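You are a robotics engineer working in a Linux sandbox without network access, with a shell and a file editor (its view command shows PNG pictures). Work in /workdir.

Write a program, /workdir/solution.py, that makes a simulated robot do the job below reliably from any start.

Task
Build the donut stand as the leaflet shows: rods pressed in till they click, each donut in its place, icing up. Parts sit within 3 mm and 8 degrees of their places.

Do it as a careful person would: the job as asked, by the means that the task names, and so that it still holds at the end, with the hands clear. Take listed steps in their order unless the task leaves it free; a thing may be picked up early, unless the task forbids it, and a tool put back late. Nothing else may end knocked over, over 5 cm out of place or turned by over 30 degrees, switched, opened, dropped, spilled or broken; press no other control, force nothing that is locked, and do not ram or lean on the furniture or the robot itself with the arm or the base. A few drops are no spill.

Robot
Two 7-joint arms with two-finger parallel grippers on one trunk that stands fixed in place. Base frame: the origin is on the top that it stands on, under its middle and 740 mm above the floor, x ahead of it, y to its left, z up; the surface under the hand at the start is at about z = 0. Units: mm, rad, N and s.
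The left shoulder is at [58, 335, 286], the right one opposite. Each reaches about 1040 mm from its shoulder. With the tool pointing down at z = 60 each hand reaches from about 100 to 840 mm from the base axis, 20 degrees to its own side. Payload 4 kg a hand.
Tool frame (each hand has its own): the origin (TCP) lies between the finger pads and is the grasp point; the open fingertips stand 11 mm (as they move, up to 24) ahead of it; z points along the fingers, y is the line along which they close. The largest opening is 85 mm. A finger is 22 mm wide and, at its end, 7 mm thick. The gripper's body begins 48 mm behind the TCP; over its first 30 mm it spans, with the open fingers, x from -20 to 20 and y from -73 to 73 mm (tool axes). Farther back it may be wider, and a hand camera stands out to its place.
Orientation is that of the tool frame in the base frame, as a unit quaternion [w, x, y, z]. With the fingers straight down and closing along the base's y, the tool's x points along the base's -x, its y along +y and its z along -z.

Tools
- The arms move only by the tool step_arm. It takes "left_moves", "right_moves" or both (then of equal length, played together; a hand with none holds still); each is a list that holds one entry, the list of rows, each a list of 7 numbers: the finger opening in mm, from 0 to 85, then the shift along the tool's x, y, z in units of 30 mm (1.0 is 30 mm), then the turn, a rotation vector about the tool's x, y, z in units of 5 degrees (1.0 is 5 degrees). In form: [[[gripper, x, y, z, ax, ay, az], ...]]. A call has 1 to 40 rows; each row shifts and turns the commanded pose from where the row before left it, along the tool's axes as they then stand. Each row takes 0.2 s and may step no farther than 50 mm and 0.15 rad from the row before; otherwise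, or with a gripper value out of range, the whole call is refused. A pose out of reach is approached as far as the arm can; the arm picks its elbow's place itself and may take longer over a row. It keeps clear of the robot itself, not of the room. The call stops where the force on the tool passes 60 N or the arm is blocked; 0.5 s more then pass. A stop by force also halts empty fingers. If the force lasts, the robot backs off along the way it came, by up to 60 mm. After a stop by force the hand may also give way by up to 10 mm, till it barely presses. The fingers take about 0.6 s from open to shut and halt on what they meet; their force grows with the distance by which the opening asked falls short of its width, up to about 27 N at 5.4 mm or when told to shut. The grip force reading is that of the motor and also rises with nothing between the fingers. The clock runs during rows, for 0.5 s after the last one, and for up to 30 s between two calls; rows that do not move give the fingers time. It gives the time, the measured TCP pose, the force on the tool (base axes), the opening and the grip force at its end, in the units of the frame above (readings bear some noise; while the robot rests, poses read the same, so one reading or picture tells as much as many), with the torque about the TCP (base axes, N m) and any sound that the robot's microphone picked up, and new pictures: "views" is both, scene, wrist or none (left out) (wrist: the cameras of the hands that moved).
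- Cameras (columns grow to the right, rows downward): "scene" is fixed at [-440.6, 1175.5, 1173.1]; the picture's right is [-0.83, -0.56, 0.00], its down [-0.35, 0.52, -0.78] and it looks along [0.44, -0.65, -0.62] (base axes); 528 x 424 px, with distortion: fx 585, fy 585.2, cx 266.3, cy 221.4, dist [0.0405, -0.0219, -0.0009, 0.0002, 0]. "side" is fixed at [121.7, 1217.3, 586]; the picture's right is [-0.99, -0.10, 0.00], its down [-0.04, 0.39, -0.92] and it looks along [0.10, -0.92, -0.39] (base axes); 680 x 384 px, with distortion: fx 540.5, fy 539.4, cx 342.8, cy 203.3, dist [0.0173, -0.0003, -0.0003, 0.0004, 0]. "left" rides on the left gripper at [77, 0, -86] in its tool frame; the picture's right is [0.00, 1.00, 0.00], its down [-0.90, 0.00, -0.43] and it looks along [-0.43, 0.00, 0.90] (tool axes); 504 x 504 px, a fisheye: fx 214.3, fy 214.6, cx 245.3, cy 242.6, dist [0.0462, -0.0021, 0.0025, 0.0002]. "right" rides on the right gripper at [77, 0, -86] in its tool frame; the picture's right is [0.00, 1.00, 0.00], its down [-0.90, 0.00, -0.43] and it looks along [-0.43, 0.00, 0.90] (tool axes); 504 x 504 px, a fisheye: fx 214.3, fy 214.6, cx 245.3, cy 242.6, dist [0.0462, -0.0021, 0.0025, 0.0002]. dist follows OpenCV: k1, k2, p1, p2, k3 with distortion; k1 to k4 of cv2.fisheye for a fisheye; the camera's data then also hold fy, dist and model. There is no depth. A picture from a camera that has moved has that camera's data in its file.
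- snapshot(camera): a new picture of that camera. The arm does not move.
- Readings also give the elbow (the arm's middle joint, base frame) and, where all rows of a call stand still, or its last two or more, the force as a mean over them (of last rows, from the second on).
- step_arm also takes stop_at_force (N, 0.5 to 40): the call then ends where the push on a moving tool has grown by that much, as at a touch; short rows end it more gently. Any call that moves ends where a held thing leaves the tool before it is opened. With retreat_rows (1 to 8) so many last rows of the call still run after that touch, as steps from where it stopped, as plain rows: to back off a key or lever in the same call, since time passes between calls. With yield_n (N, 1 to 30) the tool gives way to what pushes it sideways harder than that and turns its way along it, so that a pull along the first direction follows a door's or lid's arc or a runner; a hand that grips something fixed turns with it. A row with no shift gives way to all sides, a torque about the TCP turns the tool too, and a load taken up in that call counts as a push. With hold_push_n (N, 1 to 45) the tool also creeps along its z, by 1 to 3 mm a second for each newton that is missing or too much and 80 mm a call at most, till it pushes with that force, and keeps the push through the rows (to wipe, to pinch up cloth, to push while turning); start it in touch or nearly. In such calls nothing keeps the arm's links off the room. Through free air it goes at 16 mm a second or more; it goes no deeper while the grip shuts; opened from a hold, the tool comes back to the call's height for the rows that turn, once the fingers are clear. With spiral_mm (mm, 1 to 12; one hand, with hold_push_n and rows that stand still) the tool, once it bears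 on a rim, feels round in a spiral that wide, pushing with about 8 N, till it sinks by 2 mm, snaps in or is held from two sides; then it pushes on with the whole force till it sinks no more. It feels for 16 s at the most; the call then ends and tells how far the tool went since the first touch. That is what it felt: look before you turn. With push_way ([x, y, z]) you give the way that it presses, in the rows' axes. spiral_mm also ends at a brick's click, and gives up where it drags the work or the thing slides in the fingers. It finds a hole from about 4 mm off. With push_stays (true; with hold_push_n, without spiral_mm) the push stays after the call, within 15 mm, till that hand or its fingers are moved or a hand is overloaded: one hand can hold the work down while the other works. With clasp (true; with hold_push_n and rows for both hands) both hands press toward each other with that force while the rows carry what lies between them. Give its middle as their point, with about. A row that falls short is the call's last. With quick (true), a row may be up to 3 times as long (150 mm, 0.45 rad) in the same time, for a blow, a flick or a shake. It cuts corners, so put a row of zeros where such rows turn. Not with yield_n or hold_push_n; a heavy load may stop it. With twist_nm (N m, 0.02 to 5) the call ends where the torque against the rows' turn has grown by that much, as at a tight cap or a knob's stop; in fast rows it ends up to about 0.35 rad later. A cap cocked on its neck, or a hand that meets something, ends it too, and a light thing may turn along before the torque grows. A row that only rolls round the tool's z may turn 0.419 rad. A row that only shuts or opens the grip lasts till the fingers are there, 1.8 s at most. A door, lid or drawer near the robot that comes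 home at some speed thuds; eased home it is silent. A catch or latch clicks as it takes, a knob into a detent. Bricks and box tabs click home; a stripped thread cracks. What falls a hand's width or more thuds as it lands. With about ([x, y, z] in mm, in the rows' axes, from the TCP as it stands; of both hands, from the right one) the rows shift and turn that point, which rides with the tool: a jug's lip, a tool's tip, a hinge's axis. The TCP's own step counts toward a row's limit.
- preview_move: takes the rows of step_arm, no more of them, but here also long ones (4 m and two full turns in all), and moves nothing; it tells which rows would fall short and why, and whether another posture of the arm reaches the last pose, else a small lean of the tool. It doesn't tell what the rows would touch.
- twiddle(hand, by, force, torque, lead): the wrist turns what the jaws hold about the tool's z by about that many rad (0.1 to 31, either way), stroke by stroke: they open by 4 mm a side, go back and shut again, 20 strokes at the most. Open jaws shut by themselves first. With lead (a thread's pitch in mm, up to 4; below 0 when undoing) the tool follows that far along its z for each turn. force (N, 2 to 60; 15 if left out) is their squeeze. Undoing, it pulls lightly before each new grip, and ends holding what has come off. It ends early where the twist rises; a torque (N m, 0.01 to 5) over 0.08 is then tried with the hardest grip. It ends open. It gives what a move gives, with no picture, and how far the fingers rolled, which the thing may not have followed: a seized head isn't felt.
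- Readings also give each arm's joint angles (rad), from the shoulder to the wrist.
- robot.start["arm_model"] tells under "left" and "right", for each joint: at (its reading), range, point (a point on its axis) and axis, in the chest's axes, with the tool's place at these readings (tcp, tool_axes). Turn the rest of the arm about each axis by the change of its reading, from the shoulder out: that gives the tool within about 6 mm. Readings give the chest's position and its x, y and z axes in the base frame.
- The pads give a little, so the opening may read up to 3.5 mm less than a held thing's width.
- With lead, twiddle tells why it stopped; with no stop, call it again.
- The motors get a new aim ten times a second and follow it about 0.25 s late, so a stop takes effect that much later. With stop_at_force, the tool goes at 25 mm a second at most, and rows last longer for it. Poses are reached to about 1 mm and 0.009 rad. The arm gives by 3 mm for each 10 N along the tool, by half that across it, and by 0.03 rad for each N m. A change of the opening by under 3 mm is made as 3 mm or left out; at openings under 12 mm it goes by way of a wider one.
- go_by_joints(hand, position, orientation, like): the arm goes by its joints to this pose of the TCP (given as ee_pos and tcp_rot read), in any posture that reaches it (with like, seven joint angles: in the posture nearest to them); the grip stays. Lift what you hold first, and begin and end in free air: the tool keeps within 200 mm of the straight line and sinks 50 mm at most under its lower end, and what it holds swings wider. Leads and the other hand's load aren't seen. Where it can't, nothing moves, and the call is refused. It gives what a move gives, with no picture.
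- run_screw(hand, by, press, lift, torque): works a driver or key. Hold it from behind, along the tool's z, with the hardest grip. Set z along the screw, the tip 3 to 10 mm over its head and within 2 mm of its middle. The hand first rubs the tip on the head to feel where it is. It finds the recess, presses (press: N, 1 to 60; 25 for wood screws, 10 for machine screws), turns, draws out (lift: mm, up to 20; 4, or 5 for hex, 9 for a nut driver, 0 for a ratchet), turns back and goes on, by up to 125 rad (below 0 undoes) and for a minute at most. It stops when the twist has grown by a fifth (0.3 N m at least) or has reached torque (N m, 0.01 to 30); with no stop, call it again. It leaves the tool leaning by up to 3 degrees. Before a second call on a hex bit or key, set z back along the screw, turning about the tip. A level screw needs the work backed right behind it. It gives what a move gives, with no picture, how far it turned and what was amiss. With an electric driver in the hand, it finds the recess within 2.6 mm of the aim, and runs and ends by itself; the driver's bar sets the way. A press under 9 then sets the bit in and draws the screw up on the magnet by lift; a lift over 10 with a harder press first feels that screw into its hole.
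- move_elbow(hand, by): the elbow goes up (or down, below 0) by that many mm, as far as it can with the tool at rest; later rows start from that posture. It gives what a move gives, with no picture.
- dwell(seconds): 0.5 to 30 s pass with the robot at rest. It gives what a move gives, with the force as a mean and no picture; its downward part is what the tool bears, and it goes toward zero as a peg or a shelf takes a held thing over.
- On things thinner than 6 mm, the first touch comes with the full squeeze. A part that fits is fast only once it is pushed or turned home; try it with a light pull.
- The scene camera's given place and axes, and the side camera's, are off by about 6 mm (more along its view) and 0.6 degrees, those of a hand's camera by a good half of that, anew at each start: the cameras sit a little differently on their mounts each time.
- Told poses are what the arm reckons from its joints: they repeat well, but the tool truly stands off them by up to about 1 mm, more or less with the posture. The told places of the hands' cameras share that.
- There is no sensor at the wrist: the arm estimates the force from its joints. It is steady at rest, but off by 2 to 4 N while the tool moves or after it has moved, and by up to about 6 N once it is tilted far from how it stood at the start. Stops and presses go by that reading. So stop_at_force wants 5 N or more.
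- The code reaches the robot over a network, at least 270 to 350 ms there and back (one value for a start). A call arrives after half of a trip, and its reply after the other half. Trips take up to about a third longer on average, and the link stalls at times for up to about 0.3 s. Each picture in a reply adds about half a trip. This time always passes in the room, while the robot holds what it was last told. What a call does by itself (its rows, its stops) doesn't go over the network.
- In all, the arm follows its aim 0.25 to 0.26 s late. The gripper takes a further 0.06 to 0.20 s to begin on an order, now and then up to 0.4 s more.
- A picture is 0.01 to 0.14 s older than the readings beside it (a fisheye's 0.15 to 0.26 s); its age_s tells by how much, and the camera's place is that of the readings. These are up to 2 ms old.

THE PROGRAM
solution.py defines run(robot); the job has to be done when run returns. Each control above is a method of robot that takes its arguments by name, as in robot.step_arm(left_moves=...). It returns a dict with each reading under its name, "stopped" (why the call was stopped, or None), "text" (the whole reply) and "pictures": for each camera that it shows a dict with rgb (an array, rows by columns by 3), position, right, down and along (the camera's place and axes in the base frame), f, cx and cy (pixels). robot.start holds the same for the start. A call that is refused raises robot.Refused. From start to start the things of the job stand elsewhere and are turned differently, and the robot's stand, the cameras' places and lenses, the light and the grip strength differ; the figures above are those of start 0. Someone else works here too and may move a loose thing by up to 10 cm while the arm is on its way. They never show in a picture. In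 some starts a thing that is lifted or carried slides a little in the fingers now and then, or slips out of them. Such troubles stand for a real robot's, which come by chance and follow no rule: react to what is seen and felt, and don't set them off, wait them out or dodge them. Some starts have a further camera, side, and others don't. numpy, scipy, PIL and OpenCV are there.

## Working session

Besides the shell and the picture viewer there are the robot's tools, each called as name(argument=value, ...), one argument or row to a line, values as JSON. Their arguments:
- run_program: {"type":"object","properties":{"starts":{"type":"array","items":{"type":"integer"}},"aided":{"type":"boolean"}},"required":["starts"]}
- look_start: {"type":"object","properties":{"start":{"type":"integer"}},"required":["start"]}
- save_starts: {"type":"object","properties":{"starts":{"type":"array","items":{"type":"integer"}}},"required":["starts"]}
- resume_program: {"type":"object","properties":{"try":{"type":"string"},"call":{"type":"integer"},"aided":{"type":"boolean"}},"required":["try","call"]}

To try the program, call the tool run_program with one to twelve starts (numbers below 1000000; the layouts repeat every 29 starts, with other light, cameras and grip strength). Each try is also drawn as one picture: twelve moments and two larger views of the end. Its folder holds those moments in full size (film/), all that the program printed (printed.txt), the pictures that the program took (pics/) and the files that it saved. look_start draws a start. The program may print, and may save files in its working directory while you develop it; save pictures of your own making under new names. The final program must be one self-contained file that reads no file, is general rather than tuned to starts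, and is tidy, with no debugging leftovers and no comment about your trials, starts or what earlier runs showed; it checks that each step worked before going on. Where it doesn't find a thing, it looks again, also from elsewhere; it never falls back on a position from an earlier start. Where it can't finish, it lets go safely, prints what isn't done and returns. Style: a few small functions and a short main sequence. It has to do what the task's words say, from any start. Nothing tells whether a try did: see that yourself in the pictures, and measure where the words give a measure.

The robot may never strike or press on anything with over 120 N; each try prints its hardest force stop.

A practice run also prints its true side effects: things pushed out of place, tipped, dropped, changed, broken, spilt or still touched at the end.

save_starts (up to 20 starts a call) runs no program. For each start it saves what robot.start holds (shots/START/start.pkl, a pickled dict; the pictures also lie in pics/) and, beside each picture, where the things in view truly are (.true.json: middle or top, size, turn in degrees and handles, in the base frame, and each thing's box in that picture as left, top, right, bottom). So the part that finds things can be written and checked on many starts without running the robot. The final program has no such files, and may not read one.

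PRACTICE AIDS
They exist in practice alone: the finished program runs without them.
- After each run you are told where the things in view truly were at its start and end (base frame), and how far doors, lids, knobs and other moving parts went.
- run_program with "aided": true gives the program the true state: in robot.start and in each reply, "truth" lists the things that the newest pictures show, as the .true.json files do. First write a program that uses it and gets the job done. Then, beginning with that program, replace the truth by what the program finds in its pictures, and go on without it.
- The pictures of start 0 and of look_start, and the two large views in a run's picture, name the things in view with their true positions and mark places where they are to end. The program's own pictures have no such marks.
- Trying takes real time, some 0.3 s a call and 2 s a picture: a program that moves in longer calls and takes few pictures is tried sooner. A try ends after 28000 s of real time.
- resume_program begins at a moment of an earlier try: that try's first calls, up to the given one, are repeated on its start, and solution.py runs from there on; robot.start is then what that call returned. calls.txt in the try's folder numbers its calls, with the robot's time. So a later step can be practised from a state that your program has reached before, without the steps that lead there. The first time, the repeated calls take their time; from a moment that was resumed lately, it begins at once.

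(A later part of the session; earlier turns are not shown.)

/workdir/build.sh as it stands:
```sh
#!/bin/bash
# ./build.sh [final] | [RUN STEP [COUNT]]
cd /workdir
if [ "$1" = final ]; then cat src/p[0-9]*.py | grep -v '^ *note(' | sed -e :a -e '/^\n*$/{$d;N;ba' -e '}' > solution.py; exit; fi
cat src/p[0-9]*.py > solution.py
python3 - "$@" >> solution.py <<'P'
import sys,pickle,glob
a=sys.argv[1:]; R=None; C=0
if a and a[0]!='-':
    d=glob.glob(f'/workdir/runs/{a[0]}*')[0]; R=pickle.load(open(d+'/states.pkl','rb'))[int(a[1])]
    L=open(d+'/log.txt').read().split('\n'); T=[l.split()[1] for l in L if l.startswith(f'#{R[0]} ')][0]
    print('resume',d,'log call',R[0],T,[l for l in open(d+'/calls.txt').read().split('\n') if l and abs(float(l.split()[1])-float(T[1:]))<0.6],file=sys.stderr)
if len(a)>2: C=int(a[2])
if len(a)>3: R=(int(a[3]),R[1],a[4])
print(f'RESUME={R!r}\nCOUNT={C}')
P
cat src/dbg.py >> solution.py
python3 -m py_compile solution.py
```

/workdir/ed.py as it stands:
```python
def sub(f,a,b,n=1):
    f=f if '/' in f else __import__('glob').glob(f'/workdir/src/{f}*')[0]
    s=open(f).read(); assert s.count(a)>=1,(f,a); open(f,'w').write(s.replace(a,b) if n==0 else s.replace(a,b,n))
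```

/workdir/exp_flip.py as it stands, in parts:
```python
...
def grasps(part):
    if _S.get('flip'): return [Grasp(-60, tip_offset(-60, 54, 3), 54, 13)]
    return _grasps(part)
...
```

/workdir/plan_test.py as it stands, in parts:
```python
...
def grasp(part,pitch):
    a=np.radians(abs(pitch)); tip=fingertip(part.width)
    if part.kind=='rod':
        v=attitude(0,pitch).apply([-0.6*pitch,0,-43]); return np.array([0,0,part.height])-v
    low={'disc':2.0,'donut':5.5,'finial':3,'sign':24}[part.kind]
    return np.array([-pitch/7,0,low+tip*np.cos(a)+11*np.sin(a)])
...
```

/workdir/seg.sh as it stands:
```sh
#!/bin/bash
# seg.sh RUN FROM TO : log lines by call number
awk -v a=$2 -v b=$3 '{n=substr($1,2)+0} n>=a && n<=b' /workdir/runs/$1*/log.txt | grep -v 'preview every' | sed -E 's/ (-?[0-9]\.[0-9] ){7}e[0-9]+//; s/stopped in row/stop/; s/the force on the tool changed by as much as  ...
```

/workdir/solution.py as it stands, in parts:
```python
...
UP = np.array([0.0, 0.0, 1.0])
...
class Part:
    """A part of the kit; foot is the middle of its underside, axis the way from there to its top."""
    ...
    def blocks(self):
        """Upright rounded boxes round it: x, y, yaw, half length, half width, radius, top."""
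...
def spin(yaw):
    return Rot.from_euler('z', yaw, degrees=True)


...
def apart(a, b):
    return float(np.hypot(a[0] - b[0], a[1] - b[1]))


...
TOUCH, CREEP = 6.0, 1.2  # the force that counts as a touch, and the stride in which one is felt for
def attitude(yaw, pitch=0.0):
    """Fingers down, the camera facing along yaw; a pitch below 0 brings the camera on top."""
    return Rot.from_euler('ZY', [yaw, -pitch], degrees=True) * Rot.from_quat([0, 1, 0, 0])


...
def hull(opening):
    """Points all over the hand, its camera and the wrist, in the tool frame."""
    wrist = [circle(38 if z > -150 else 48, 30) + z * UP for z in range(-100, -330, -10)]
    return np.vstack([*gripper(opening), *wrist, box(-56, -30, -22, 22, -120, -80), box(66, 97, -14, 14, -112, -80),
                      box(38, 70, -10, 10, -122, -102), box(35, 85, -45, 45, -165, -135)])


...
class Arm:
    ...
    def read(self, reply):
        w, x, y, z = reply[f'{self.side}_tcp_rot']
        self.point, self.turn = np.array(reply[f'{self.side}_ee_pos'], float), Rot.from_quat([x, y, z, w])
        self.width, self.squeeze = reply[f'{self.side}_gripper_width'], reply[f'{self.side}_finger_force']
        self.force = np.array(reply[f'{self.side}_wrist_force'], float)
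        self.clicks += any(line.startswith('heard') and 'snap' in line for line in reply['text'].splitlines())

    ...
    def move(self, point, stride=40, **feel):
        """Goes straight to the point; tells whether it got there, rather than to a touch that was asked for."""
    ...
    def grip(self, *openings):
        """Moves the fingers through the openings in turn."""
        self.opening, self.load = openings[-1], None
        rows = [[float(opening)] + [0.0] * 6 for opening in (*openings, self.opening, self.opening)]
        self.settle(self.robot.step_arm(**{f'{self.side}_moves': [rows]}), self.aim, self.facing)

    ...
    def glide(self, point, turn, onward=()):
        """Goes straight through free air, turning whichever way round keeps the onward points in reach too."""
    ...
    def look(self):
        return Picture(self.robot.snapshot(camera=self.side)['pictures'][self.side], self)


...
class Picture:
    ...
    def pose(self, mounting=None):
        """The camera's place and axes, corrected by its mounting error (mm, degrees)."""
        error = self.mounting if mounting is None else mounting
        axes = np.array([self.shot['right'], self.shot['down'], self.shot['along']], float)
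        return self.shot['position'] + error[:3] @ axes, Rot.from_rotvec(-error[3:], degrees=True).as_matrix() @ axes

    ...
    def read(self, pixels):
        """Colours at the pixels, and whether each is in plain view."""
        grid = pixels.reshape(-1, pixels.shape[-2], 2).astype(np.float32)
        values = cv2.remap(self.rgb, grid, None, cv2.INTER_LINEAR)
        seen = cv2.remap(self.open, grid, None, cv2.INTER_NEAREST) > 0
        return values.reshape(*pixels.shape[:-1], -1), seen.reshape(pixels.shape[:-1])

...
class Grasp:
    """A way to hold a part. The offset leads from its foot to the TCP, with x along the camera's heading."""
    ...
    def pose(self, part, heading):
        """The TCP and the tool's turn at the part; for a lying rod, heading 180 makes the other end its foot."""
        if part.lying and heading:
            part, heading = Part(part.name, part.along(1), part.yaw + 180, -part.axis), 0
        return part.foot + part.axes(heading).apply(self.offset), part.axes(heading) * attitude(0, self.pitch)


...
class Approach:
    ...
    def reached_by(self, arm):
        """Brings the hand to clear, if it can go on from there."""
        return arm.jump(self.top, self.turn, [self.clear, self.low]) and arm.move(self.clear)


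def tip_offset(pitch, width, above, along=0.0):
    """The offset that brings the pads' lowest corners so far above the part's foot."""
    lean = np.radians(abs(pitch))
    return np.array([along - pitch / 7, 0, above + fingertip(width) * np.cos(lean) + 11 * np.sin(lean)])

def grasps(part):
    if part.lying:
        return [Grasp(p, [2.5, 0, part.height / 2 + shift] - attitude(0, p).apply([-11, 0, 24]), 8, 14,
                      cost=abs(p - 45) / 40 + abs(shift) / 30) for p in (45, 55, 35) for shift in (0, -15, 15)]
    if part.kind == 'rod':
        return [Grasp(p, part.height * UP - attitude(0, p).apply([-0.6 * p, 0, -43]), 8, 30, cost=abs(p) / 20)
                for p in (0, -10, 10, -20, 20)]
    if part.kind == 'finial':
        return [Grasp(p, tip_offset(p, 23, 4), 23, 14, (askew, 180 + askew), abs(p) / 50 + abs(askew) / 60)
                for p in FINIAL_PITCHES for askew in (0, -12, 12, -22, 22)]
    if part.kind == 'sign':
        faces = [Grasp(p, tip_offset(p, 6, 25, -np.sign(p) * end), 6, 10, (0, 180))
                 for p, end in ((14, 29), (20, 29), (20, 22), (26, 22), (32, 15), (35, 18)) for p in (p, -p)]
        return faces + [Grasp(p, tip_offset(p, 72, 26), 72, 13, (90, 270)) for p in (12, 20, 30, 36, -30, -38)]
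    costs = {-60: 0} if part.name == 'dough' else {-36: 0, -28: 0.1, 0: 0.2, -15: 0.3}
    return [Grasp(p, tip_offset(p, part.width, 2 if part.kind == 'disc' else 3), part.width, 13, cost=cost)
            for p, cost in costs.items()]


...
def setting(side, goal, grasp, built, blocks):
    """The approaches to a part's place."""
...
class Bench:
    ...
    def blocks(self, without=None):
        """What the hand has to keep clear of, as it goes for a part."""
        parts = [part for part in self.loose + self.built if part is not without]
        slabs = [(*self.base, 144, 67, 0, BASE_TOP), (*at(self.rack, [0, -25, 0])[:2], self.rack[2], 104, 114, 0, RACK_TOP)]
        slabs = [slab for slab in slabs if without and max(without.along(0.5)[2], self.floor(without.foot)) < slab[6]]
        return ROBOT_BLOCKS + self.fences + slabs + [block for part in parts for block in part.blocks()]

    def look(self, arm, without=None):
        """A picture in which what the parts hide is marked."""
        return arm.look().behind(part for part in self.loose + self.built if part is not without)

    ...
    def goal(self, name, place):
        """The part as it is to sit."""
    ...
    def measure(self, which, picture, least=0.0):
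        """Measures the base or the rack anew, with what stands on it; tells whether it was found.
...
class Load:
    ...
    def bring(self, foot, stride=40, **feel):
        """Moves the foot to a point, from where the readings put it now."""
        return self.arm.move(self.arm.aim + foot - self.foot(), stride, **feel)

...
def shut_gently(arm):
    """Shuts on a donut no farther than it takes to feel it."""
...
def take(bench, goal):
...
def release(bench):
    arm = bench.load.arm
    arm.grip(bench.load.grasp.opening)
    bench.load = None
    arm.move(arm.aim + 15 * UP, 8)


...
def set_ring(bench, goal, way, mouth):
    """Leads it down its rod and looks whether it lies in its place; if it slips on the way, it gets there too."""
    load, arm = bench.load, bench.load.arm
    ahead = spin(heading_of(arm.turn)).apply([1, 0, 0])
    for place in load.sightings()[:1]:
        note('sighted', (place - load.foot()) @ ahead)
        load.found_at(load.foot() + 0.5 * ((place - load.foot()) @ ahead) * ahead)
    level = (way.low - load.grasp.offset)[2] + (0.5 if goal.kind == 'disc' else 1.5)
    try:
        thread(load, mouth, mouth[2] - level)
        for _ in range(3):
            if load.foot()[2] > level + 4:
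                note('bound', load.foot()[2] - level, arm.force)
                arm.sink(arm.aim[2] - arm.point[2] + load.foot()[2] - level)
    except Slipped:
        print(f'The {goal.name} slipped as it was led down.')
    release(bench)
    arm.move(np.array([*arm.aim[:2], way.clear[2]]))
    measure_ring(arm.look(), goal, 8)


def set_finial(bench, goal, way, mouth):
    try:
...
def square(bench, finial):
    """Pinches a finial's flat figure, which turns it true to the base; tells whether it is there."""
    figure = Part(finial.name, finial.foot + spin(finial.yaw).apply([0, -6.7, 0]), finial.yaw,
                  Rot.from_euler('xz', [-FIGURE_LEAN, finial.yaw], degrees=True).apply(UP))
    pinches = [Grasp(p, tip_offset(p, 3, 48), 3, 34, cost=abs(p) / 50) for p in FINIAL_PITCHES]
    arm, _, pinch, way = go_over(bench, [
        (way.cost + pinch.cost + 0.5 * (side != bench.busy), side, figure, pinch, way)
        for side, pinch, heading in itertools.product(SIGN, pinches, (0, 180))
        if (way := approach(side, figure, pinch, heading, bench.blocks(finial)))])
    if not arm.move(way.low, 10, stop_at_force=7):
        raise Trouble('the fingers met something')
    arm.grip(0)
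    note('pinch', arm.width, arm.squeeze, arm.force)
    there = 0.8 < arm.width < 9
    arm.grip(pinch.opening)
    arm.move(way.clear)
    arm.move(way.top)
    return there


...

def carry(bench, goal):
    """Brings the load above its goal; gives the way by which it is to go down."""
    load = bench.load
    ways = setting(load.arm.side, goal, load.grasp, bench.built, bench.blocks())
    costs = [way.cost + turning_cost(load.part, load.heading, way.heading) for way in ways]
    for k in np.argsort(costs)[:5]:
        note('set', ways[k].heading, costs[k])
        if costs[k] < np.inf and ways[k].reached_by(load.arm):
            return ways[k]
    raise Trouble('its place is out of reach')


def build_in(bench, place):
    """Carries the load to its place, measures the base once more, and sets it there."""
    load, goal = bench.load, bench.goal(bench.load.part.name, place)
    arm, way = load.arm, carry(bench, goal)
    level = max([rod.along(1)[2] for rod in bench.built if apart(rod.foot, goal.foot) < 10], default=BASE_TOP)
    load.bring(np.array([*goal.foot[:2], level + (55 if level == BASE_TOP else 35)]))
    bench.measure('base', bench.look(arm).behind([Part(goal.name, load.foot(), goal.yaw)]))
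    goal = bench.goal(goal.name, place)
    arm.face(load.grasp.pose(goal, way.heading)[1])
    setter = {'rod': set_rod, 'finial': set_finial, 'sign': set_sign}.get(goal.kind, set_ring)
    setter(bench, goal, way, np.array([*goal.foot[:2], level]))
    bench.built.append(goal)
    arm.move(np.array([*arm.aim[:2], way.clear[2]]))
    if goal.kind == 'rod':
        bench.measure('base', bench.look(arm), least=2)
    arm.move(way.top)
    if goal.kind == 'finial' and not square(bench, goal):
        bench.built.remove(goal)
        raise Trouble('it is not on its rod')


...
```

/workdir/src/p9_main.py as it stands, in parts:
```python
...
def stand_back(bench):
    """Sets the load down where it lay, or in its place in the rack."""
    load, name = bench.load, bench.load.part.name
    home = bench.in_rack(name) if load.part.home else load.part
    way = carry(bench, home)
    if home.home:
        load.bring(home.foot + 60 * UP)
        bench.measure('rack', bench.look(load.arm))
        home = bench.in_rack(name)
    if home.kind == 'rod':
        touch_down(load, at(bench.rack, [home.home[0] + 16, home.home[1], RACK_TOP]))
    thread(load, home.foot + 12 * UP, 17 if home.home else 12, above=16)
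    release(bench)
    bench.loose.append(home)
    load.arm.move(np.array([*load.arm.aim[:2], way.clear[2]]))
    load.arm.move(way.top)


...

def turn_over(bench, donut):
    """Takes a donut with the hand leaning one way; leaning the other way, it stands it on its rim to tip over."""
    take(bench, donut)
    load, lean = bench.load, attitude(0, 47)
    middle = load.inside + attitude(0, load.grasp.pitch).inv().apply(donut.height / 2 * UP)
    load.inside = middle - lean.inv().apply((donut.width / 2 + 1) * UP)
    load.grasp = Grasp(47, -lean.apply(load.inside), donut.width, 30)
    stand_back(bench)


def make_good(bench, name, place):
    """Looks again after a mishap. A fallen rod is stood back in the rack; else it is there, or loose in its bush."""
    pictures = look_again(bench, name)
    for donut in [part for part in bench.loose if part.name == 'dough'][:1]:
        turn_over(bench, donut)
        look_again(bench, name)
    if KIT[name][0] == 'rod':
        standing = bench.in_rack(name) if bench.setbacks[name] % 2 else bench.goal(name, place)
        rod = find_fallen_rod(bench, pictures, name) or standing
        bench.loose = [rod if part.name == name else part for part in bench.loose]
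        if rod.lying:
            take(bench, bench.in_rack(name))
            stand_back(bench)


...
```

```bash
cd /workdir && cat runs/040_start1/printed.txt; grep -A30 'STEP' runs/040_start1/log.txt | cut -c1-150 | head -20; ./seg.sh 040_start2 60 143 140 | grep -v 'dwel\|picture' | sed -n '/STEP/,$p' | head -90
```

```text
#65 t189 STEP 0 strawberry
#65 t189 TROUBLE it is not to be seen, or no hand has room at it
#66 t192  . step r 290.9 -257.9 289.6 F 0.9 -0.5 -2.0 w 85.30 0.10 -1.6 0.3 -1.6 2.0 -0.2 1.2 1.9 e686 
#66 t192 STEP 0 chocolate
#66 t192 take chocolate right -60 54 180 2.14
#67 t193  . step r 290.7 -258.1 289.4 F 0.9 -0.6 -1.9 w 67.20 0.10 -1.6 0.3 -1.6 2.0 -0.2 1.2 1.9 e685 
#68 t193 REFUSED go_by_joints it found no way there; nothing moved
#69 t193  . preview right hand would fall short: row 7, 8, 9, 10, 11, 12, 13, 14, 15, 16, 17, 18, 19 (row 7: joint 4 at its end (1 is at the shoulder)
#70 t193  . preview right hand would fall short: row 24, 25, 26, 27, 28, 29, 30, 31, 32, 33, 34, 35, 36, 37, 38 (row 24: joint 6, 7 at its end (1 is a
#71 t201  . go_b r 419.6 -280.1 379.5 F -0.3 0.1 -1.0 w 67.20 0.10 0.1 0.1 -0.1 1.5 0.0 1.5 -0.1 e704 
#72 t201 REFUSED go_by_joints it found no way there; nothing moved
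#73 t202  . go_b r 419.6 -280.1 379.4 F -0.4 -0.1 -0.9 w 67.20 0.00 0.1 0.1 -0.1 1.5 0.0 1.5 -0.1 e704 
#74 t202  . preview right hand would fall short: row 10, 11, 12, 13, 14 (row 10: the arm would meet the robot's body; short by 21.0 mm and 0.035 rad; 
#75 t203  . go_b r 419.6 -280.1 379.5 F -0.3 0.1 -0.9 w 67.20 0.00 0.1 0.1 -0.1 1.5 0.0 1.5 -0.1 e704 
#76 t203 REFUSED go_by_joints it found no way there; nothing moved
#76 t203 TROUBLE it is not to be seen, or no hand has room at it
#77 t205  . step r 419.6 -280.1 379.5 F -0.4 0.0 -1.0 w 67.20 0.10 0.1 0.1 -0.1 1.5 0.0 1.5 -0.1 e704 
#78 t209  . go_b r 149.7 -819.9 349.4 F -0.3 -1.3 0.2 w 67.20 0.00 -1.4 0.5 0.0 1.1 -0.0 1.6 0.2 e665 
#61 t166 STEP 0 strawberry
#61 t166 take strawberry left -60 54 260 1.64
#62 t175  . go_b r 150.1 -819.9 350.2 F 1.9 -0.6 -0.3 w 85.20 0.10 
#63 t176  . step l 150.2 820.1 350.2 F -2.2 1.1 -0.3 w 67.20 0.00 
#64 t185  . go_b l 280.7 239.6 242.3 F -0.9 -0.1 -2.4 w 67.20 0.10 
#66 t187  . step l 280.8 239.8 86.8 F -0.9 0.4 -0.2 w 67.20 0.10 
#67 t188  . step l 280.8 239.7 97.6 F -0.8 1.5 -0.3 w 67.20 0.10 
#68 t188 ring 0.90 [-1.50 -1.50 0.00] [-0.97 -1.76 4.34] 1.00
#69 t190  . step l 280.9 239.8 97.3 F -1.0 1.6 -0.4 w 67.20 0.10 
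#70 t191  . step l 279.5 237.8 82.3 F -0.3 -1.3 -0.7 w 67.20 0.10 
#71 t192  . step l 279.8 238.3 67.2 F -0.7 -0.9 -0.9 w 67.20 0.00 
#72 t194  . step l 279.2 238.1 27.7 F -0.9 0.2 -0.4 w 67.20 0.10 
#73 t194 ring 0.91 [0.00 0.00 0.00] [0.02 -0.14 3.53] 0.92
#74 t198  . step l 279.2 238.1 28.1 F -0.3 0.2 0.6 w 49.20 1.40 
#78 t204 felt 49 49.20 1.48
#78 t204 grip 49.20 1.60 [-0.44 0.20 0.52]
#79 t206  . step l 279.3 238.2 52.5 F -2.8 1.2 -0.7 w 49.20 1.10 
#80 t207  . step l 279.0 238.4 87.5 F -1.5 0.2 -2.9 w 49.20 1.40 
#81 t208  . step l 280.4 240.6 243.2 F -0.2 -0.5 -1.9 w 49.20 1.70 
#81 t208 set 140 0.92
#82 t208 REFUSED go_by_joints it found no way there; nothing moved
#84 t216  . step l 290.3 238.6 252.9 F -0.5 0.2 -0.5 w 49.20 0.90 
#86 t218  . step l 289.9 239.1 98.2 F -0.8 2.0 -0.9 w 49.20 0.70 
#87 t219  . step l 289.9 238.1 65.8 F 0.0 1.0 -0.6 w 49.20 1.40 
#88 t223  . step l 290.4 238.8 45.8 F -0.3 1.7 1.0 w 49.20 1.40 
#89 t225  . step l 290.4 238.6 39.0 F 0.6 1.1 1.0 w 49.20 1.30 
#89 t225 tried [0.00 0.00 0.00] [-0.12 0.08 -11.24] 12 [0.60 1.10 1.00]
#90 t227  . step l 290.4 238.7 39.0 F 0.6 1.4 1.1 w 84.00 0.20 
#91 t228  . step l 290.2 238.9 54.5 F 0.3 1.3 -0.5 w 84.00 0.20 
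#92 t230  . step l 289.9 238.8 98.9 F -0.3 0.2 -0.1 w 84.00 0.10 
#93 t231  . step l 288.8 238.5 254.1 F 0.4 1.6 -0.1 w 84.00 0.00 
#94 t243  . go_b l 149.5 820.1 350.0 F 1.2 -0.7 1.5 w 84.00 0.00 
#95 t246  . go_b r 330.4 -619.5 329.7 F 1.4 -1.7 -0.3 w 85.20 0.10 
#97 t251  . go_b r 330.0 -200.0 330.4 F 3.5 -1.5 1.0 w 85.20 0.00 
#99 t257  . go_b r 149.6 -820.1 350.0 F 2.8 -0.6 -0.4 w 85.20 0.00 
#100 t262  . go_b l 330.3 219.6 330.6 F -0.5 -0.2 -0.4 w 84.00 0.10 
#101 t262 base [-1.34 0.04 0.28] 0.99
#101 t262 rack [-2.59 -1.82 -0.76] 0.88
#101 t262 stock [291.00 -259.22 288.00] 18
#101 t262 names ['cho', 'cho', 'cho', 'str', 'str', 'van', 'van', 'van', 'dou']
#101 t262 TILTS {('str', (309.0, 233.0, 18.0), 180)}
#101 t262 take dough right -60 54 200 1.40
#102 t268  . go_b l 149.5 820.4 349.4 F -1.2 0.5 -1.0 w 84.00 0.10 
#103 t270  . step r 150.1 -820.0 350.1 F 2.8 -0.5 -0.4 w 67.20 0.00 
#104 t280  . go_b r 300.6 230.0 242.4 F 0.3 -1.7 -0.9 w 67.20 0.00 
#106 t281  . step r 300.6 230.2 87.5 F -0.4 -1.4 -0.5 w 67.20 0.00 
#107 t282  . step r 300.6 229.6 97.5 F 0.7 -1.4 -1.1 w 67.20 0.00 
#108 t282 ring 0.75 [-1.50 0.00 0.00] [-1.34 -0.06 3.84] 0.97
#109 t284  . step r 300.4 229.7 97.2 F 0.7 -1.4 -1.2 w 67.20 0.00 
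#110 t285  . step r 299.6 230.0 83.1 F 0.0 0.0 0.8 w 67.20 0.10 
#111 t286  . step r 299.6 230.2 67.8 F -0.2 -1.3 0.6 w 67.20 0.10 
#112 t289  . step r 299.5 229.8 27.2 F -0.9 -2.5 0.8 w 67.20 0.10 
#113 t289 ring 0.54 [1.50 0.00 0.00] [-0.09 -0.65 2.57] 0.74
#114 t292  . step r 299.9 228.9 28.7 F -0.4 -4.0 3.3 w 49.90 2.70 
#118 t298 felt 49 49.90 2.08
#118 t298 grip 49.90 2.70 [0.29 -0.92 1.12]
#119 t300  . step r 300.5 229.6 52.5 F 0.6 -1.2 -0.9 w 49.60 1.50 
#120 t301  . step r 300.1 229.2 86.6 F 0.2 -2.3 -1.3 w 49.60 0.90 
#121 t303  . step r 301.3 229.2 242.5 F 1.4 -0.6 -0.4 w 49.60 1.90 
#121 t303 set 20 0.60
#122 t303 REFUSED go_by_joints it found no way there; nothing moved
#123 t303  . preview right hand would fall short: row 33, 34, 35, 36, 37, 38 (row 33: the arm would meet the robot's body; short by 0.0 mm a
#125 t312  . step r 296.4 227.3 252.9 F 0.5 -1.5 -1.3 w 49.60 1.40 
#127 t314  . step r 296.0 228.9 97.7 F 0.8 -2.2 -0.2 w 49.60 1.80 
#128 t315  . step r 295.9 227.7 66.1 F 0.6 -2.3 -0.1 w 49.60 1.10 
#129 t319  . step r 295.6 227.6 44.8 F -0.2 -2.2 1.3 w 49.60 1.30 
#130 t321  . step r 294.7 227.4 36.8 F -0.2 -2.0 2.6 w 49.60 1.60 
#130 t321 tried [0.00 0.00 0.00] [-1.31 -0.52 -13.14] 12 [-0.20 -2.00 2.60]
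#131 t323  . step r 294.6 227.3 37.7 F -0.2 -1.4 1.5 w 84.50 0.10 
#132 t324  . step r 294.8 227.3 52.1 F 1.0 -1.2 0.5 w 84.50 0.10 
#133 t326  . step r 295.4 227.2 97.6 F -0.1 -1.4 -0.5 w 84.50 0.10 
#134 t328  . step r 295.9 226.9 251.3 F 0.8 -1.2 -0.8 w 84.50 0.00 
#135 t334  . go_b r 330.1 -620.4 329.0 F 2.9 -0.9 0.1 w 84.50 0.20 
#137 t340  . go_b r 330.7 -199.8 329.4 F 2.9 -2.0 -0.6 w 84.50 0.10 
#139 t345  . go_b r 149.8 -820.8 350.1 F 3.9 -1.0 -0.3 w 84.50 0.00 
#140 t350  . go_b l 330.1 220.4 330.5 F 0.4 -0.8 0.7 w 84.00 0.10 
#141 t350 base [-2.57 0.35 -0.11] 0.97
#141 t350 rack [-3.05 -1.66 -0.73] 0.90
#141 t350 stock [291.00 -259.22 288.00] 19
#141 t350 names ['cho', 'cho', 'cho', 'str', 'str', 'str', 'van', 'van', 'van']
#141 t350 TILTS {('str', (276.0, 226.0, 20.0), 7)}
#141 t350 STEP 0 chocolate
#141 t350 TROUBLE it is not to be seen, or no hand has room at it
#142 t353  . step l 330.0 220.4 330.4 F 0.1 -0.5 0.4 w 84.00 0.00 
#143 t358  . go_b l 149.4 819.8 350.2 F -0.8 0.4 -0.9 w 84.00 0.10 
```

```bash
cd /workdir && python3 - <<'E'
from ed import sub
sub('p6',"costs = {-60: 0} if part.name == 'dough' else","costs = {-44: 0, -36: 0.2} if part.name == 'dough' else")
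s=open('src/p9_main.py').read()
a=s.index('def turn_over('); b=s.index('def make_good(')
s=s[:a]+'''def turn_over(bench, donut):
    """Takes a donut with the hand leaning one way; leaning the other way, it draws it along on its rim till it tips."""
    take(bench, donut)
    load, lean = bench.load, attitude(0, 40)
    middle = load.inside + attitude(0, load.grasp.pitch).inv().apply(donut.height / 2 * UP)
    load.inside = middle - lean.inv().apply(20 * UP)
    load.grasp = Grasp(40, -lean.apply(load.inside), donut.width, 20)
    spot = max(bench.tray, key=lambda spot: min(apart(spot, part.foot) for part in bench.loose))
    way = carry(bench, Part(donut.name, spot))
    for ahead, above, stride in ((30, 20, 40), (30, 4, 3), (5, 0, 3)):
        load.bring(spot + spin(way.heading).apply([ahead, 0, above]), stride)
    release(bench)
    way.leave(load.arm)


'''+s[b:]
s=s.replace('''    load.arm.move(np.array([*load.arm.aim[:2], way.clear[2]]))
    load.arm.move(way.top)
''','''    way.leave(load.arm)
''')
open('src/p9_main.py','w').write(s)
sub('p6','''and arm.move(self.clear)
''','''and arm.move(self.clear)

    def leave(self, arm):
        """Takes the hand straight up, and on to the top."""
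        arm.move(np.array([*arm.aim[:2], self.clear[2]]))
        arm.move(self.top)
''')
sub('p8','''    arm.move(np.array([*arm.aim[:2], way.clear[2]]))
    if goal.kind == 'rod':
        bench.measure('base', bench.look(arm), least=2)
    arm.move(way.top)
''','''    way.leave(arm)
    if goal.kind == 'rod':
        bench.measure('base', bench.look(arm), least=3)
''')
sub('p8','''    arm.move(way.clear)
    arm.move(way.top)
    return there''','''    way.leave(arm)
    return there''')
E
sed -i 's/return \[Grasp(-60, tip_offset(-60, 54, 3), 54, 13)\]/return _grasps(Part("dough",part.foot))/' exp_flip.py
./build.sh - 0 0 && cat exp_flip.py >> solution.py && python3 -m py_compile solution.py && echo ok
```

```text
ok
```

run_program(
  starts=[1,2],
  aided=true,
)

```text
start 1: the program ran to its end; ended at 595 s after 230 calls; force stops 0; side effects: none; picture: runs/041_start1/film.png
truly, at the start (base frame, mm): marble base middle [266.0, -164.0, 12.0], turned 18.0 degrees; oak disc middle [330.0, -381.0, 26.0], turned -84.0 degrees; strawberry ring donut middle [209.0, 213.0, 18.0], turned -124.0 degrees; vanilla ring donut middle [288.0, 220.0, 18.0], turned -77.0 degrees; chocolate ring donut middle [131.0, 207.0, 18.0], turned -30.0 degrees; horseshoe finial middle [260.0, -393.0, 52.0], turned -84.0 degrees; oak disc middle [338.0, -455.0, 26.0], turned -84.0 degrees; chocolate ring donut middle [137.0, 128.0, 18.0], turned 158.0 degrees; strawberry ring donut middle [216.0, 135.0, 18.0], turned -155.0 degrees; vanilla ring donut middle [295.0, 141.0, 18.0], turned -108.0 degrees; strawberry ring donut middle [223.0, 56.0, 18.0], turned -61.0 degrees; trophy finial middle [268.0, -463.0, 51.0], turned -84.0 degrees; oak disc middle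 [346.0, -530.0, 26.0], turned -84.0 degrees; vanilla ring donut middle [302.0, 63.0, 18.0], turned 127.0 degrees; chocolate ring donut middle [144.0, 49.0, 18.0], turned 174.0 degrees; rose finial middle [275.0, -533.0, 51.0], turned -84.0 degrees
truly, at the end (base frame, mm): marble base middle [266.0, -164.0, 12.0], turned 18.0 degrees; oak disc middle [330.0, -381.0, 26.0], turned -84.0 degrees; strawberry ring donut middle [221.0, 219.0, 31.0], turned 170.0 degrees; vanilla ring donut middle [295.0, 221.0, 18.0], turned -81.0 degrees; chocolate ring donut middle [121.0, 211.0, 31.0], turned -150.0 degrees; horseshoe finial middle [260.0, -393.0, 52.0], turned -84.0 degrees; oak disc middle [338.0, -455.0, 26.0], turned -84.0 degrees; chocolate ring donut middle [137.0, 128.0, 18.0], turned 158.0 degrees; strawberry ring donut middle [216.0, 135.0, 18.0], turned -155.0 degrees; vanilla ring donut middle [295.0, 141.0, 18.0], turned -108.0 degrees; strawberry ring donut middle [223.0, 56.0, 18.0], turned -61.0 degrees; trophy finial middle [268.0, -463.0, 51.0], turned -84.0 degrees; oak disc middle [346.0, -530.0, 26.0], turned -84.0 degrees; vanilla ring donut middle [302.0, 63.0, 18.0], turned 127.0 degrees; chocolate ring donut middle [144.0, 49.0, 18.0], turned 174.0 degrees; rose finial middle [275.0, -533.0, 51.0], turned -84.0 degrees

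start 2: the program ran to its end; ended at 452 s after 171 calls; force stops 0; side effects: none; picture: runs/041_start2/film.png
truly, at the start (base frame, mm): marble base middle [228.0, 44.0, 12.0], turned -29.0 degrees; oak disc middle [265.0, -191.0, 26.0], turned -73.0 degrees; strawberry ring donut middle [294.0, 405.0, 18.0], turned -133.0 degrees; vanilla ring donut middle [372.0, 399.0, 18.0], turned -86.0 degrees; chocolate ring donut middle [215.0, 411.0, 18.0], turned -39.0 degrees; horseshoe finial middle [200.0, -216.0, 52.0], turned -73.0 degrees; oak disc middle [287.0, -262.0, 26.0], turned -73.0 degrees; chocolate ring donut middle [209.0, 332.0, 18.0], turned 149.0 degrees; strawberry ring donut middle [288.0, 326.0, 18.0], turned -164.0 degrees; vanilla ring donut middle [367.0, 320.0, 18.0], turned -117.0 degrees; strawberry ring donut middle [282.0, 247.0, 18.0], turned -70.0 degrees; trophy finial middle [221.0, -283.0, 51.0], turned -73.0 degrees; oak disc middle [310.0, -334.0, 26.0], turned -73.0 degrees; vanilla ring donut middle [361.0, 242.0, 18.0], turned 118.0 degrees; chocolate ring donut middle [203.0, 253.0, 18.0], turned 165.0 degrees; rose finial middle [242.0, -350.0, 51.0], turned -73.0 degrees
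truly, at the end (base frame, mm): marble base middle [228.0, 44.0, 12.0], turned -29.0 degrees; oak disc middle [265.0, -191.0, 26.0], turned -73.0 degrees; strawberry ring donut middle [294.0, 405.0, 18.0], turned -133.0 degrees; vanilla ring donut middle [372.0, 399.0, 18.0], turned -86.0 degrees; chocolate ring donut middle [215.0, 411.0, 18.0], turned -39.0 degrees; horseshoe finial middle [200.0, -216.0, 52.0], turned -73.0 degrees; oak disc middle [287.0, -262.0, 26.0], turned -73.0 degrees; chocolate ring donut middle [209.0, 332.0, 18.0], turned 149.0 degrees; strawberry ring donut middle [288.0, 326.0, 18.0], turned -164.0 degrees; vanilla ring donut middle [367.0, 320.0, 18.0], turned -117.0 degrees; strawberry ring donut middle [289.0, 251.0, 31.0], turned 110.0 degrees; trophy finial middle [221.0, -283.0, 51.0], turned -73.0 degrees; oak disc middle [310.0, -334.0, 26.0], turned -73.0 degrees; vanilla ring donut middle [361.0, 242.0, 18.0], turned 118.0 degrees; chocolate ring donut middle [207.0, 259.0, 31.0], turned -10.0 degrees; rose finial middle [242.0, -350.0, 51.0], turned -73.0 degrees
```

```bash
cd /workdir && grep -h 'TILTS\|TROUBLE\| take \| set \|names' runs/041*/log.txt | cut -c1-150; n=$(grep -m1 ' set ' runs/041_start2/log.txt | cut -d' ' -f1 | tr -d '#'); ./seg.sh 041_start2 $n $((n+13)) 120
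```

```text
#65 t188 take strawberry right -44 54 0 0.91
#84 t221 set 180 1.15
#102 t269 names ['cho', 'cho', 'cho', 'str', 'str', 'van', 'van', 'van']
#110 t295 names ['cho', 'cho', 'cho', 'str', 'str', 'van', 'van', 'van']
#118 t319 names ['cho', 'cho', 'cho', 'str', 'str', 'van', 'van', 'van']
#118 t319 TILTS {('str', (205.0, 214.0, 31.0), 90)}
#118 t319 take chocolate left -44 54 260 0.82
#137 t351 set 120 0.87
#158 t401 names ['cho', 'cho', 'str', 'str', 'van', 'van', 'van', 'dou']
#166 t427 names ['cho', 'cho', 'str', 'str', 'van', 'van', 'van', 'dou']
#174 t450 names ['cho', 'cho', 'str', 'str', 'van', 'van', 'van', 'dou']
#174 t450 TILTS {('str', (240.0, 215.0, 18.0), 180), ('cho', (121.0, 211.0, 31.0), 90)}
#174 t450 take dough left -36 54 0 0.91
#194 t488 set 80 0.94
#213 t537 names ['cho', 'cho', 'str', 'str', 'van', 'van', 'van']
#221 t563 names ['cho', 'cho', 'str', 'str', 'van', 'van', 'van']
#229 t586 names ['cho', 'cho', 'str', 'str', 'van', 'van', 'van']
#229 t586 TILTS {('str', (221.0, 219.0, 31.0), 90), ('cho', (121.0, 211.0, 31.0), 90)}
#61 t166 take strawberry right -44 54 200 1.00
#80 t204 set 20 0.90
#98 t255 names ['cho', 'cho', 'cho', 'str', 'str', 'van', 'van', 'van']
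#106 t282 names ['cho', 'cho', 'cho', 'str', 'str', 'van', 'van', 'van']
#114 t306 names ['cho', 'cho', 'cho', 'str', 'str', 'van', 'van', 'van']
#114 t306 TILTS {('str', (289.0, 251.0, 31.0), 90)}
#114 t306 take chocolate left -44 54 260 0.60
#133 t339 set 80 0.41
#154 t392 names ['cho', 'cho', 'str', 'str', 'van', 'van', 'van']
#162 t419 names ['cho', 'cho', 'str', 'str', 'van', 'van', 'van']
#170 t443 names ['cho', 'cho', 'str', 'str', 'van', 'van', 'van']
#170 t443 TILTS {('str', (289.0, 251.0, 31.0), 90), ('cho', (207.0, 259.0, 31.0), 90)}
#80 t204  . step r 276.0 244.9 245.1 F 0.2 -1.1 -0.7 w 49.60 1.50 
#80 t204 set 20 0.90
#81 t216  . go_b r 270.7 244.0 248.1 F 1.6 -2.4 -1.0 w 49.60 1.40 
#83 t219  . step r 271.0 243.4 93.5 F 1.3 -2.6 0.0 w 49.60 1.60 
#84 t220  . step r 300.0 254.0 52.2 F 0.7 -1.1 0.9 w 49.60 2.00 
#85 t222  . step r 298.5 254.2 38.7 F 0.2 -1.3 3.6 w 49.90 2.50 
#86 t223  . step r 291.3 251.2 35.9 F 2.2 -1.2 2.7 w 49.90 1.70 stop 3: the held thing left the tool
#87 t225  . step r 274.6 245.2 30.9 F 3.1 -1.7 1.6 w 49.60 1.90 
#88 t228  . step r 275.4 245.6 29.0 F 2.7 -1.2 -0.2 w 74.80 0.10 
#89 t229  . step r 276.1 244.3 43.7 F 1.5 -1.1 -1.2 w 74.80 0.00 
#90 t230  . step r 275.4 244.3 91.0 F 0.8 -1.1 -0.1 w 74.80 0.00 
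#91 t232  . step r 271.1 243.7 246.6 F 1.2 -1.5 0.6 w 74.80 0.00 
#92 t239  . go_b r 329.8 -619.8 329.7 F 3.8 -0.4 0.1 w 74.80 0.10 
#93 t239 picture 16
```

```bash
cd /workdir && python3 - <<'E'
from ed import sub
sub('p6',"costs = {-44: 0, -36: 0.2} if part.name == 'dough' else","costs = {-52: 0, -44: 0.3, -36: 0.8} if part.name == 'dough' else")
s=open('src/p9_main.py').read()
a=s.index('def turn_over('); b=s.index('def make_good(')
s=s[:a]+'''def turn_over(bench, donut):
    """Takes a donut with the hand leaning one way, and lets it go leaning the other way so far that it tips over."""
    take(bench, donut)
    arm, pitch = bench.load.arm, bench.load.grasp.pitch + 114
    lowest = attitude(0, pitch).apply(hull(85))[:, 2].min()
    spot = max(bench.tray, key=lambda spot: min(apart(spot, part.foot) for part in bench.loose))
    way = carry(bench, Part(donut.name, spot), Grasp(pitch, np.array([15, 0, 10 - lowest]), donut.width, 13))
    arm.move(way.low, 10, stop_at_force=TOUCH)
    release(bench)
    way.leave(arm)


'''+s[b:]
s=s.replace("way = carry(bench, home)","way = carry(bench, home, load.grasp)")
open('src/p9_main.py','w').write(s)
sub('p8','''def carry(bench, goal):
    """Brings the load above its goal; gives the way by which it is to go down."""
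    load = bench.load
    ways = setting(load.arm.side, goal, load.grasp, bench.built, bench.blocks())''','''def carry(bench, goal, grasp):
    """Brings the load above its goal; gives the way by which it is to go down."""
    load = bench.load
    ways = setting(load.arm.side, goal, grasp, bench.built, bench.blocks())''')
sub('p8',"arm, way = load.arm, carry(bench, goal)","arm, way = load.arm, carry(bench, goal, load.grasp)")
E
./build.sh - 0 0 && cat exp_flip.py >> solution.py && python3 -m py_compile solution.py && echo ok
```

```text
ok
```

run_program(
  starts=[1,2],
  aided=true,
)

```text
start 1: the program ran to its end; ended at 459 s after 190 calls; force stops 0; side effects: none; picture: runs/042_start1/film.png
truly, at the start (base frame, mm): marble base middle [266.0, -164.0, 12.0], turned 18.0 degrees; oak disc middle [330.0, -381.0, 26.0], turned -84.0 degrees; strawberry ring donut middle [209.0, 213.0, 18.0], turned -124.0 degrees; vanilla ring donut middle [288.0, 220.0, 18.0], turned -77.0 degrees; chocolate ring donut middle [131.0, 207.0, 18.0], turned -30.0 degrees; horseshoe finial middle [260.0, -393.0, 52.0], turned -84.0 degrees; oak disc middle [338.0, -455.0, 26.0], turned -84.0 degrees; chocolate ring donut middle [137.0, 128.0, 18.0], turned 158.0 degrees; strawberry ring donut middle [216.0, 135.0, 18.0], turned -155.0 degrees; vanilla ring donut middle [295.0, 141.0, 18.0], turned -108.0 degrees; strawberry ring donut middle [223.0, 56.0, 18.0], turned -61.0 degrees; trophy finial middle [268.0, -463.0, 51.0], turned -84.0 degrees; oak disc middle [346.0, -530.0, 26.0], turned -84.0 degrees; vanilla ring donut middle [302.0, 63.0, 18.0], turned 127.0 degrees; chocolate ring donut middle [144.0, 49.0, 18.0], turned 174.0 degrees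; rose finial middle [275.0, -533.0, 51.0], turned -84.0 degrees
truly, at the end (base frame, mm):

start 2: the program ran to its end; ended at 535 s after 213 calls; force stops 0; side effects: none; picture: runs/042_start2/film.png
truly, at the start (base frame, mm): marble base middle [228.0, 44.0, 12.0], turned -29.0 degrees; oak disc middle [265.0, -191.0, 26.0], turned -73.0 degrees; strawberry ring donut middle [294.0, 405.0, 18.0], turned -133.0 degrees; vanilla ring donut middle [372.0, 399.0, 18.0], turned -86.0 degrees; chocolate ring donut middle [215.0, 411.0, 18.0], turned -39.0 degrees; horseshoe finial middle [200.0, -216.0, 52.0], turned -73.0 degrees; oak disc middle [287.0, -262.0, 26.0], turned -73.0 degrees; chocolate ring donut middle [209.0, 332.0, 18.0], turned 149.0 degrees; strawberry ring donut middle [288.0, 326.0, 18.0], turned -164.0 degrees; vanilla ring donut middle [367.0, 320.0, 18.0], turned -117.0 degrees; strawberry ring donut middle [282.0, 247.0, 18.0], turned -70.0 degrees; trophy finial middle [221.0, -283.0, 51.0], turned -73.0 degrees; oak disc middle [310.0, -334.0, 26.0], turned -73.0 degrees; vanilla ring donut middle [361.0, 242.0, 18.0], turned 118.0 degrees; chocolate ring donut middle [203.0, 253.0, 18.0], turned 165.0 degrees; rose finial middle [242.0, -350.0, 51.0], turned -73.0 degrees
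truly, at the end (base frame, mm): marble base middle [228.0, 44.0, 12.0], turned -29.0 degrees; oak disc middle [265.0, -191.0, 26.0], turned -73.0 degrees; strawberry ring donut middle [294.0, 407.0, 18.0], turned -134.0 degrees; vanilla ring donut middle [373.0, 401.0, 18.0], turned -87.0 degrees; chocolate ring donut middle [215.0, 414.0, 18.0], turned -40.0 degrees; horseshoe finial middle [200.0, -216.0, 52.0], turned -73.0 degrees; oak disc middle [287.0, -262.0, 26.0], turned -73.0 degrees; chocolate ring donut middle [209.0, 335.0, 18.0], turned 148.0 degrees; strawberry ring donut middle [287.0, 328.0, 18.0], turned -165.0 degrees; vanilla ring donut middle [366.0, 322.0, 18.0], turned -118.0 degrees; strawberry ring donut middle [268.0, 255.0, 18.0], turned 133.0 degrees; trophy finial middle [221.0, -283.0, 51.0], turned -73.0 degrees; oak disc middle [310.0, -334.0, 26.0], turned -73.0 degrees; vanilla ring donut middle [360.0, 243.0, 18.0], turned 117.0 degrees; chocolate ring donut middle [207.0, 201.0, 19.0], turned -19.0 degrees; rose finial middle [242.0, -350.0, 51.0], turned -73.0 degrees
```

```bash
cd /workdir && grep -h 'TILTS\|TROUBLE\| take \| set \|names\|thud' runs/042*/log.txt | cut -c1-150; for s in 1 2; do n=$(grep ' set ' runs/042_start$s/log.txt | tail -1 | cut -d' ' -f1 | tr -d '#'); ./seg.sh 042_start$s $n $((n+9)) 120; done; cat runs/042*/printed.txt
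```

```text
#65 t186 take strawberry right -52 54 0 1.12
#84 t219 set 140 0.66
#88 t231  . go_b r 270.2 -3.3 283.4 F 1.5 0.8 0.1 w 48.10 0.00 0.5 0.5 -0.0 1.6 -0.6 1.6 -0.8 e659 heard: thud | stopped (right hand): the held thing 
#92 t236 TROUBLE it slipped out of the fingers
#93 t237 take chocolate right -52 54 0 0.91
#112 t271 set 140 0.66
#132 t316 names ['cho', 'cho', 'str', 'str', 'van', 'van', 'van', 'dou']
#140 t342 names ['cho', 'cho', 'str', 'str', 'van', 'van', 'van', 'dou', 'dou']
#140 t342 TILTS set()
#140 t342 take dough left -52 54 320 0.86
#159 t376 set 160 0.87
#181 t428 names ['cho', 'cho', 'cho', 'str', 'str', 'van', 'van', 'van']
#189 t454 names ['cho', 'cho', 'cho', 'str', 'str', 'van', 'van', 'van', 'dou']
#189 t454 TILTS set()
#61 t166 take strawberry right -44 54 200 1.00
#80 t205 set 120 0.46
#97 t246 names ['cho', 'cho', 'cho', 'str', 'str', 'van', 'van', 'van']
#107 t272 names ['cho', 'cho', 'cho', 'str', 'str', 'van', 'van', 'van', 'dou']
#107 t272 TILTS {('str', (266.0, 133.0, 13.0), 180)}
#107 t272 take dough left -44 54 60 1.16
#126 t305 set 80 0.48
#142 t356 names ['cho', 'cho', 'cho', 'str', 'str', 'str', 'van', 'van', 'van']
#142 t356 TILTS set()
#142 t356 take chocolate left -44 54 0 1.01
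#161 t391 set 80 0.51
#177 t442 names ['cho', 'cho', 'str', 'str', 'str', 'van', 'van', 'van', 'dou']
#177 t442 TILTS {('cho', (205.0, 246.0, 18.0), 180)}
#177 t442 take dough left -44 54 0 0.94
#196 t478 set 80 0.51
#212 t529 names ['cho', 'cho', 'str', 'str', 'str', 'van', 'van', 'van', 'dou']
#212 t529 TILTS {('cho', (207.0, 201.0, 19.0), 162)}
#159 t376  . step l 152.5 43.4 245.1 F 0.5 1.2 -0.1 w 49.10 1.10 
#159 t376 set 160 0.87
#160 t376 REFUSED go_by_joints it found no way there; nothing moved
#161 t376  . preview left hand would fall short: row 27, 28, 29, 30, 31, 32, 33, 34, 35, 36, 37 (row 27: joint 6, 7 at i
#162 t386  . go_b l 420.5 280.4 380.0 F 0.2 -0.3 0.6 w 49.10 1.00 
#163 t389  . go_b l 130.7 53.1 278.2 F 0.2 -0.2 -2.2 w 49.10 1.30 
#165 t390  . step l 131.2 52.8 131.0 F 0.6 -1.1 -1.7 w 48.70 0.30 stop 4: the held thing left the tool
#166 t392  . dwel l 131.3 52.8 131.3 F 0.5 -0.8 -1.5 w 49.10 0.50 
#167 t393  . step l 131.7 52.4 123.2 F -0.5 0.5 -1.7 w 49.10 0.20 
#168 t395  . dwel l 131.6 52.5 123.4 F -0.6 0.4 -1.6 w 49.10 1.00 
#196 t478  . step l 211.8 246.3 245.8 F 0.0 1.9 -0.8 w 49.60 1.70 
#196 t478 set 80 0.51
#197 t489  . go_b l 206.4 268.0 294.0 F -0.3 0.3 -2.1 w 49.60 1.50 
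#199 t491  . step l 206.5 268.4 138.3 F -1.8 1.0 -1.4 w 49.60 1.30 
#200 t494  . step l 206.5 268.4 79.3 F -0.8 -0.3 -2.2 w 49.60 2.30 stop 7: force
#201 t496  . step l 206.5 268.4 79.3 F -0.9 -0.2 -2.1 w 67.60 0.10 
#202 t497  . step l 206.6 268.3 94.8 F 0.4 0.8 -1.8 w 67.60 0.10 
#203 t499  . step l 206.7 268.4 139.3 F -1.9 1.5 -1.0 w 67.60 0.00 
#204 t500  . step l 206.1 267.7 293.9 F -0.7 1.0 -0.4 w 67.60 0.10 
#205 t510  . go_b l 150.4 819.9 349.8 F 0.7 0.0 0.0 w 67.60 0.20 
```

```bash
cd /workdir
python3 - <<'E'
from ed import sub
sub('p6',"costs = {-52: 0, -44: 0.3, -36: 0.8} if part.name == 'dough' else","costs = {-48: 0, -42: 0.2} if part.name == 'dough' else")
s=open('src/p9_main.py').read()
a=s.index('def turn_over('); b=s.index('def make_good(')
s=s[:a]+'''def turn_over(bench, donut):
    """Stands a donut on its rim on the tray, takes a new hold with the hand more upright, and tips it on from there."""
    take(bench, donut)
    arm, pitch = bench.load.arm, bench.load.grasp.pitch + 90
    middle = bench.load.inside + attitude(0, pitch - 90).inv().apply(donut.height / 2 * UP)
    leaning, upright = (Grasp(p, [22, 0, 27] - attitude(0, p).apply(middle), donut.width, 13) for p in (pitch, 5))
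    spot = Part(donut.name, max(bench.tray, key=lambda spot: min(apart(spot, part.foot) for part in bench.loose)))
    way = carry(bench, spot, leaning)
    arm.move(way.low, 10)
    arm.grip(leaning.opening)
    arm.glide(*upright.pose(spot, way.heading))
    shut_gently(arm)
    arm.glide(way.low, way.turn)
    release(bench)
    way.leave(arm)


'''+s[b:]
open('src/p9_main.py','w').write(s)
E
./build.sh - 0 0 && cat exp_flip.py >> solution.py && python3 -m py_compile solution.py && echo ok
```

```text
ok
```

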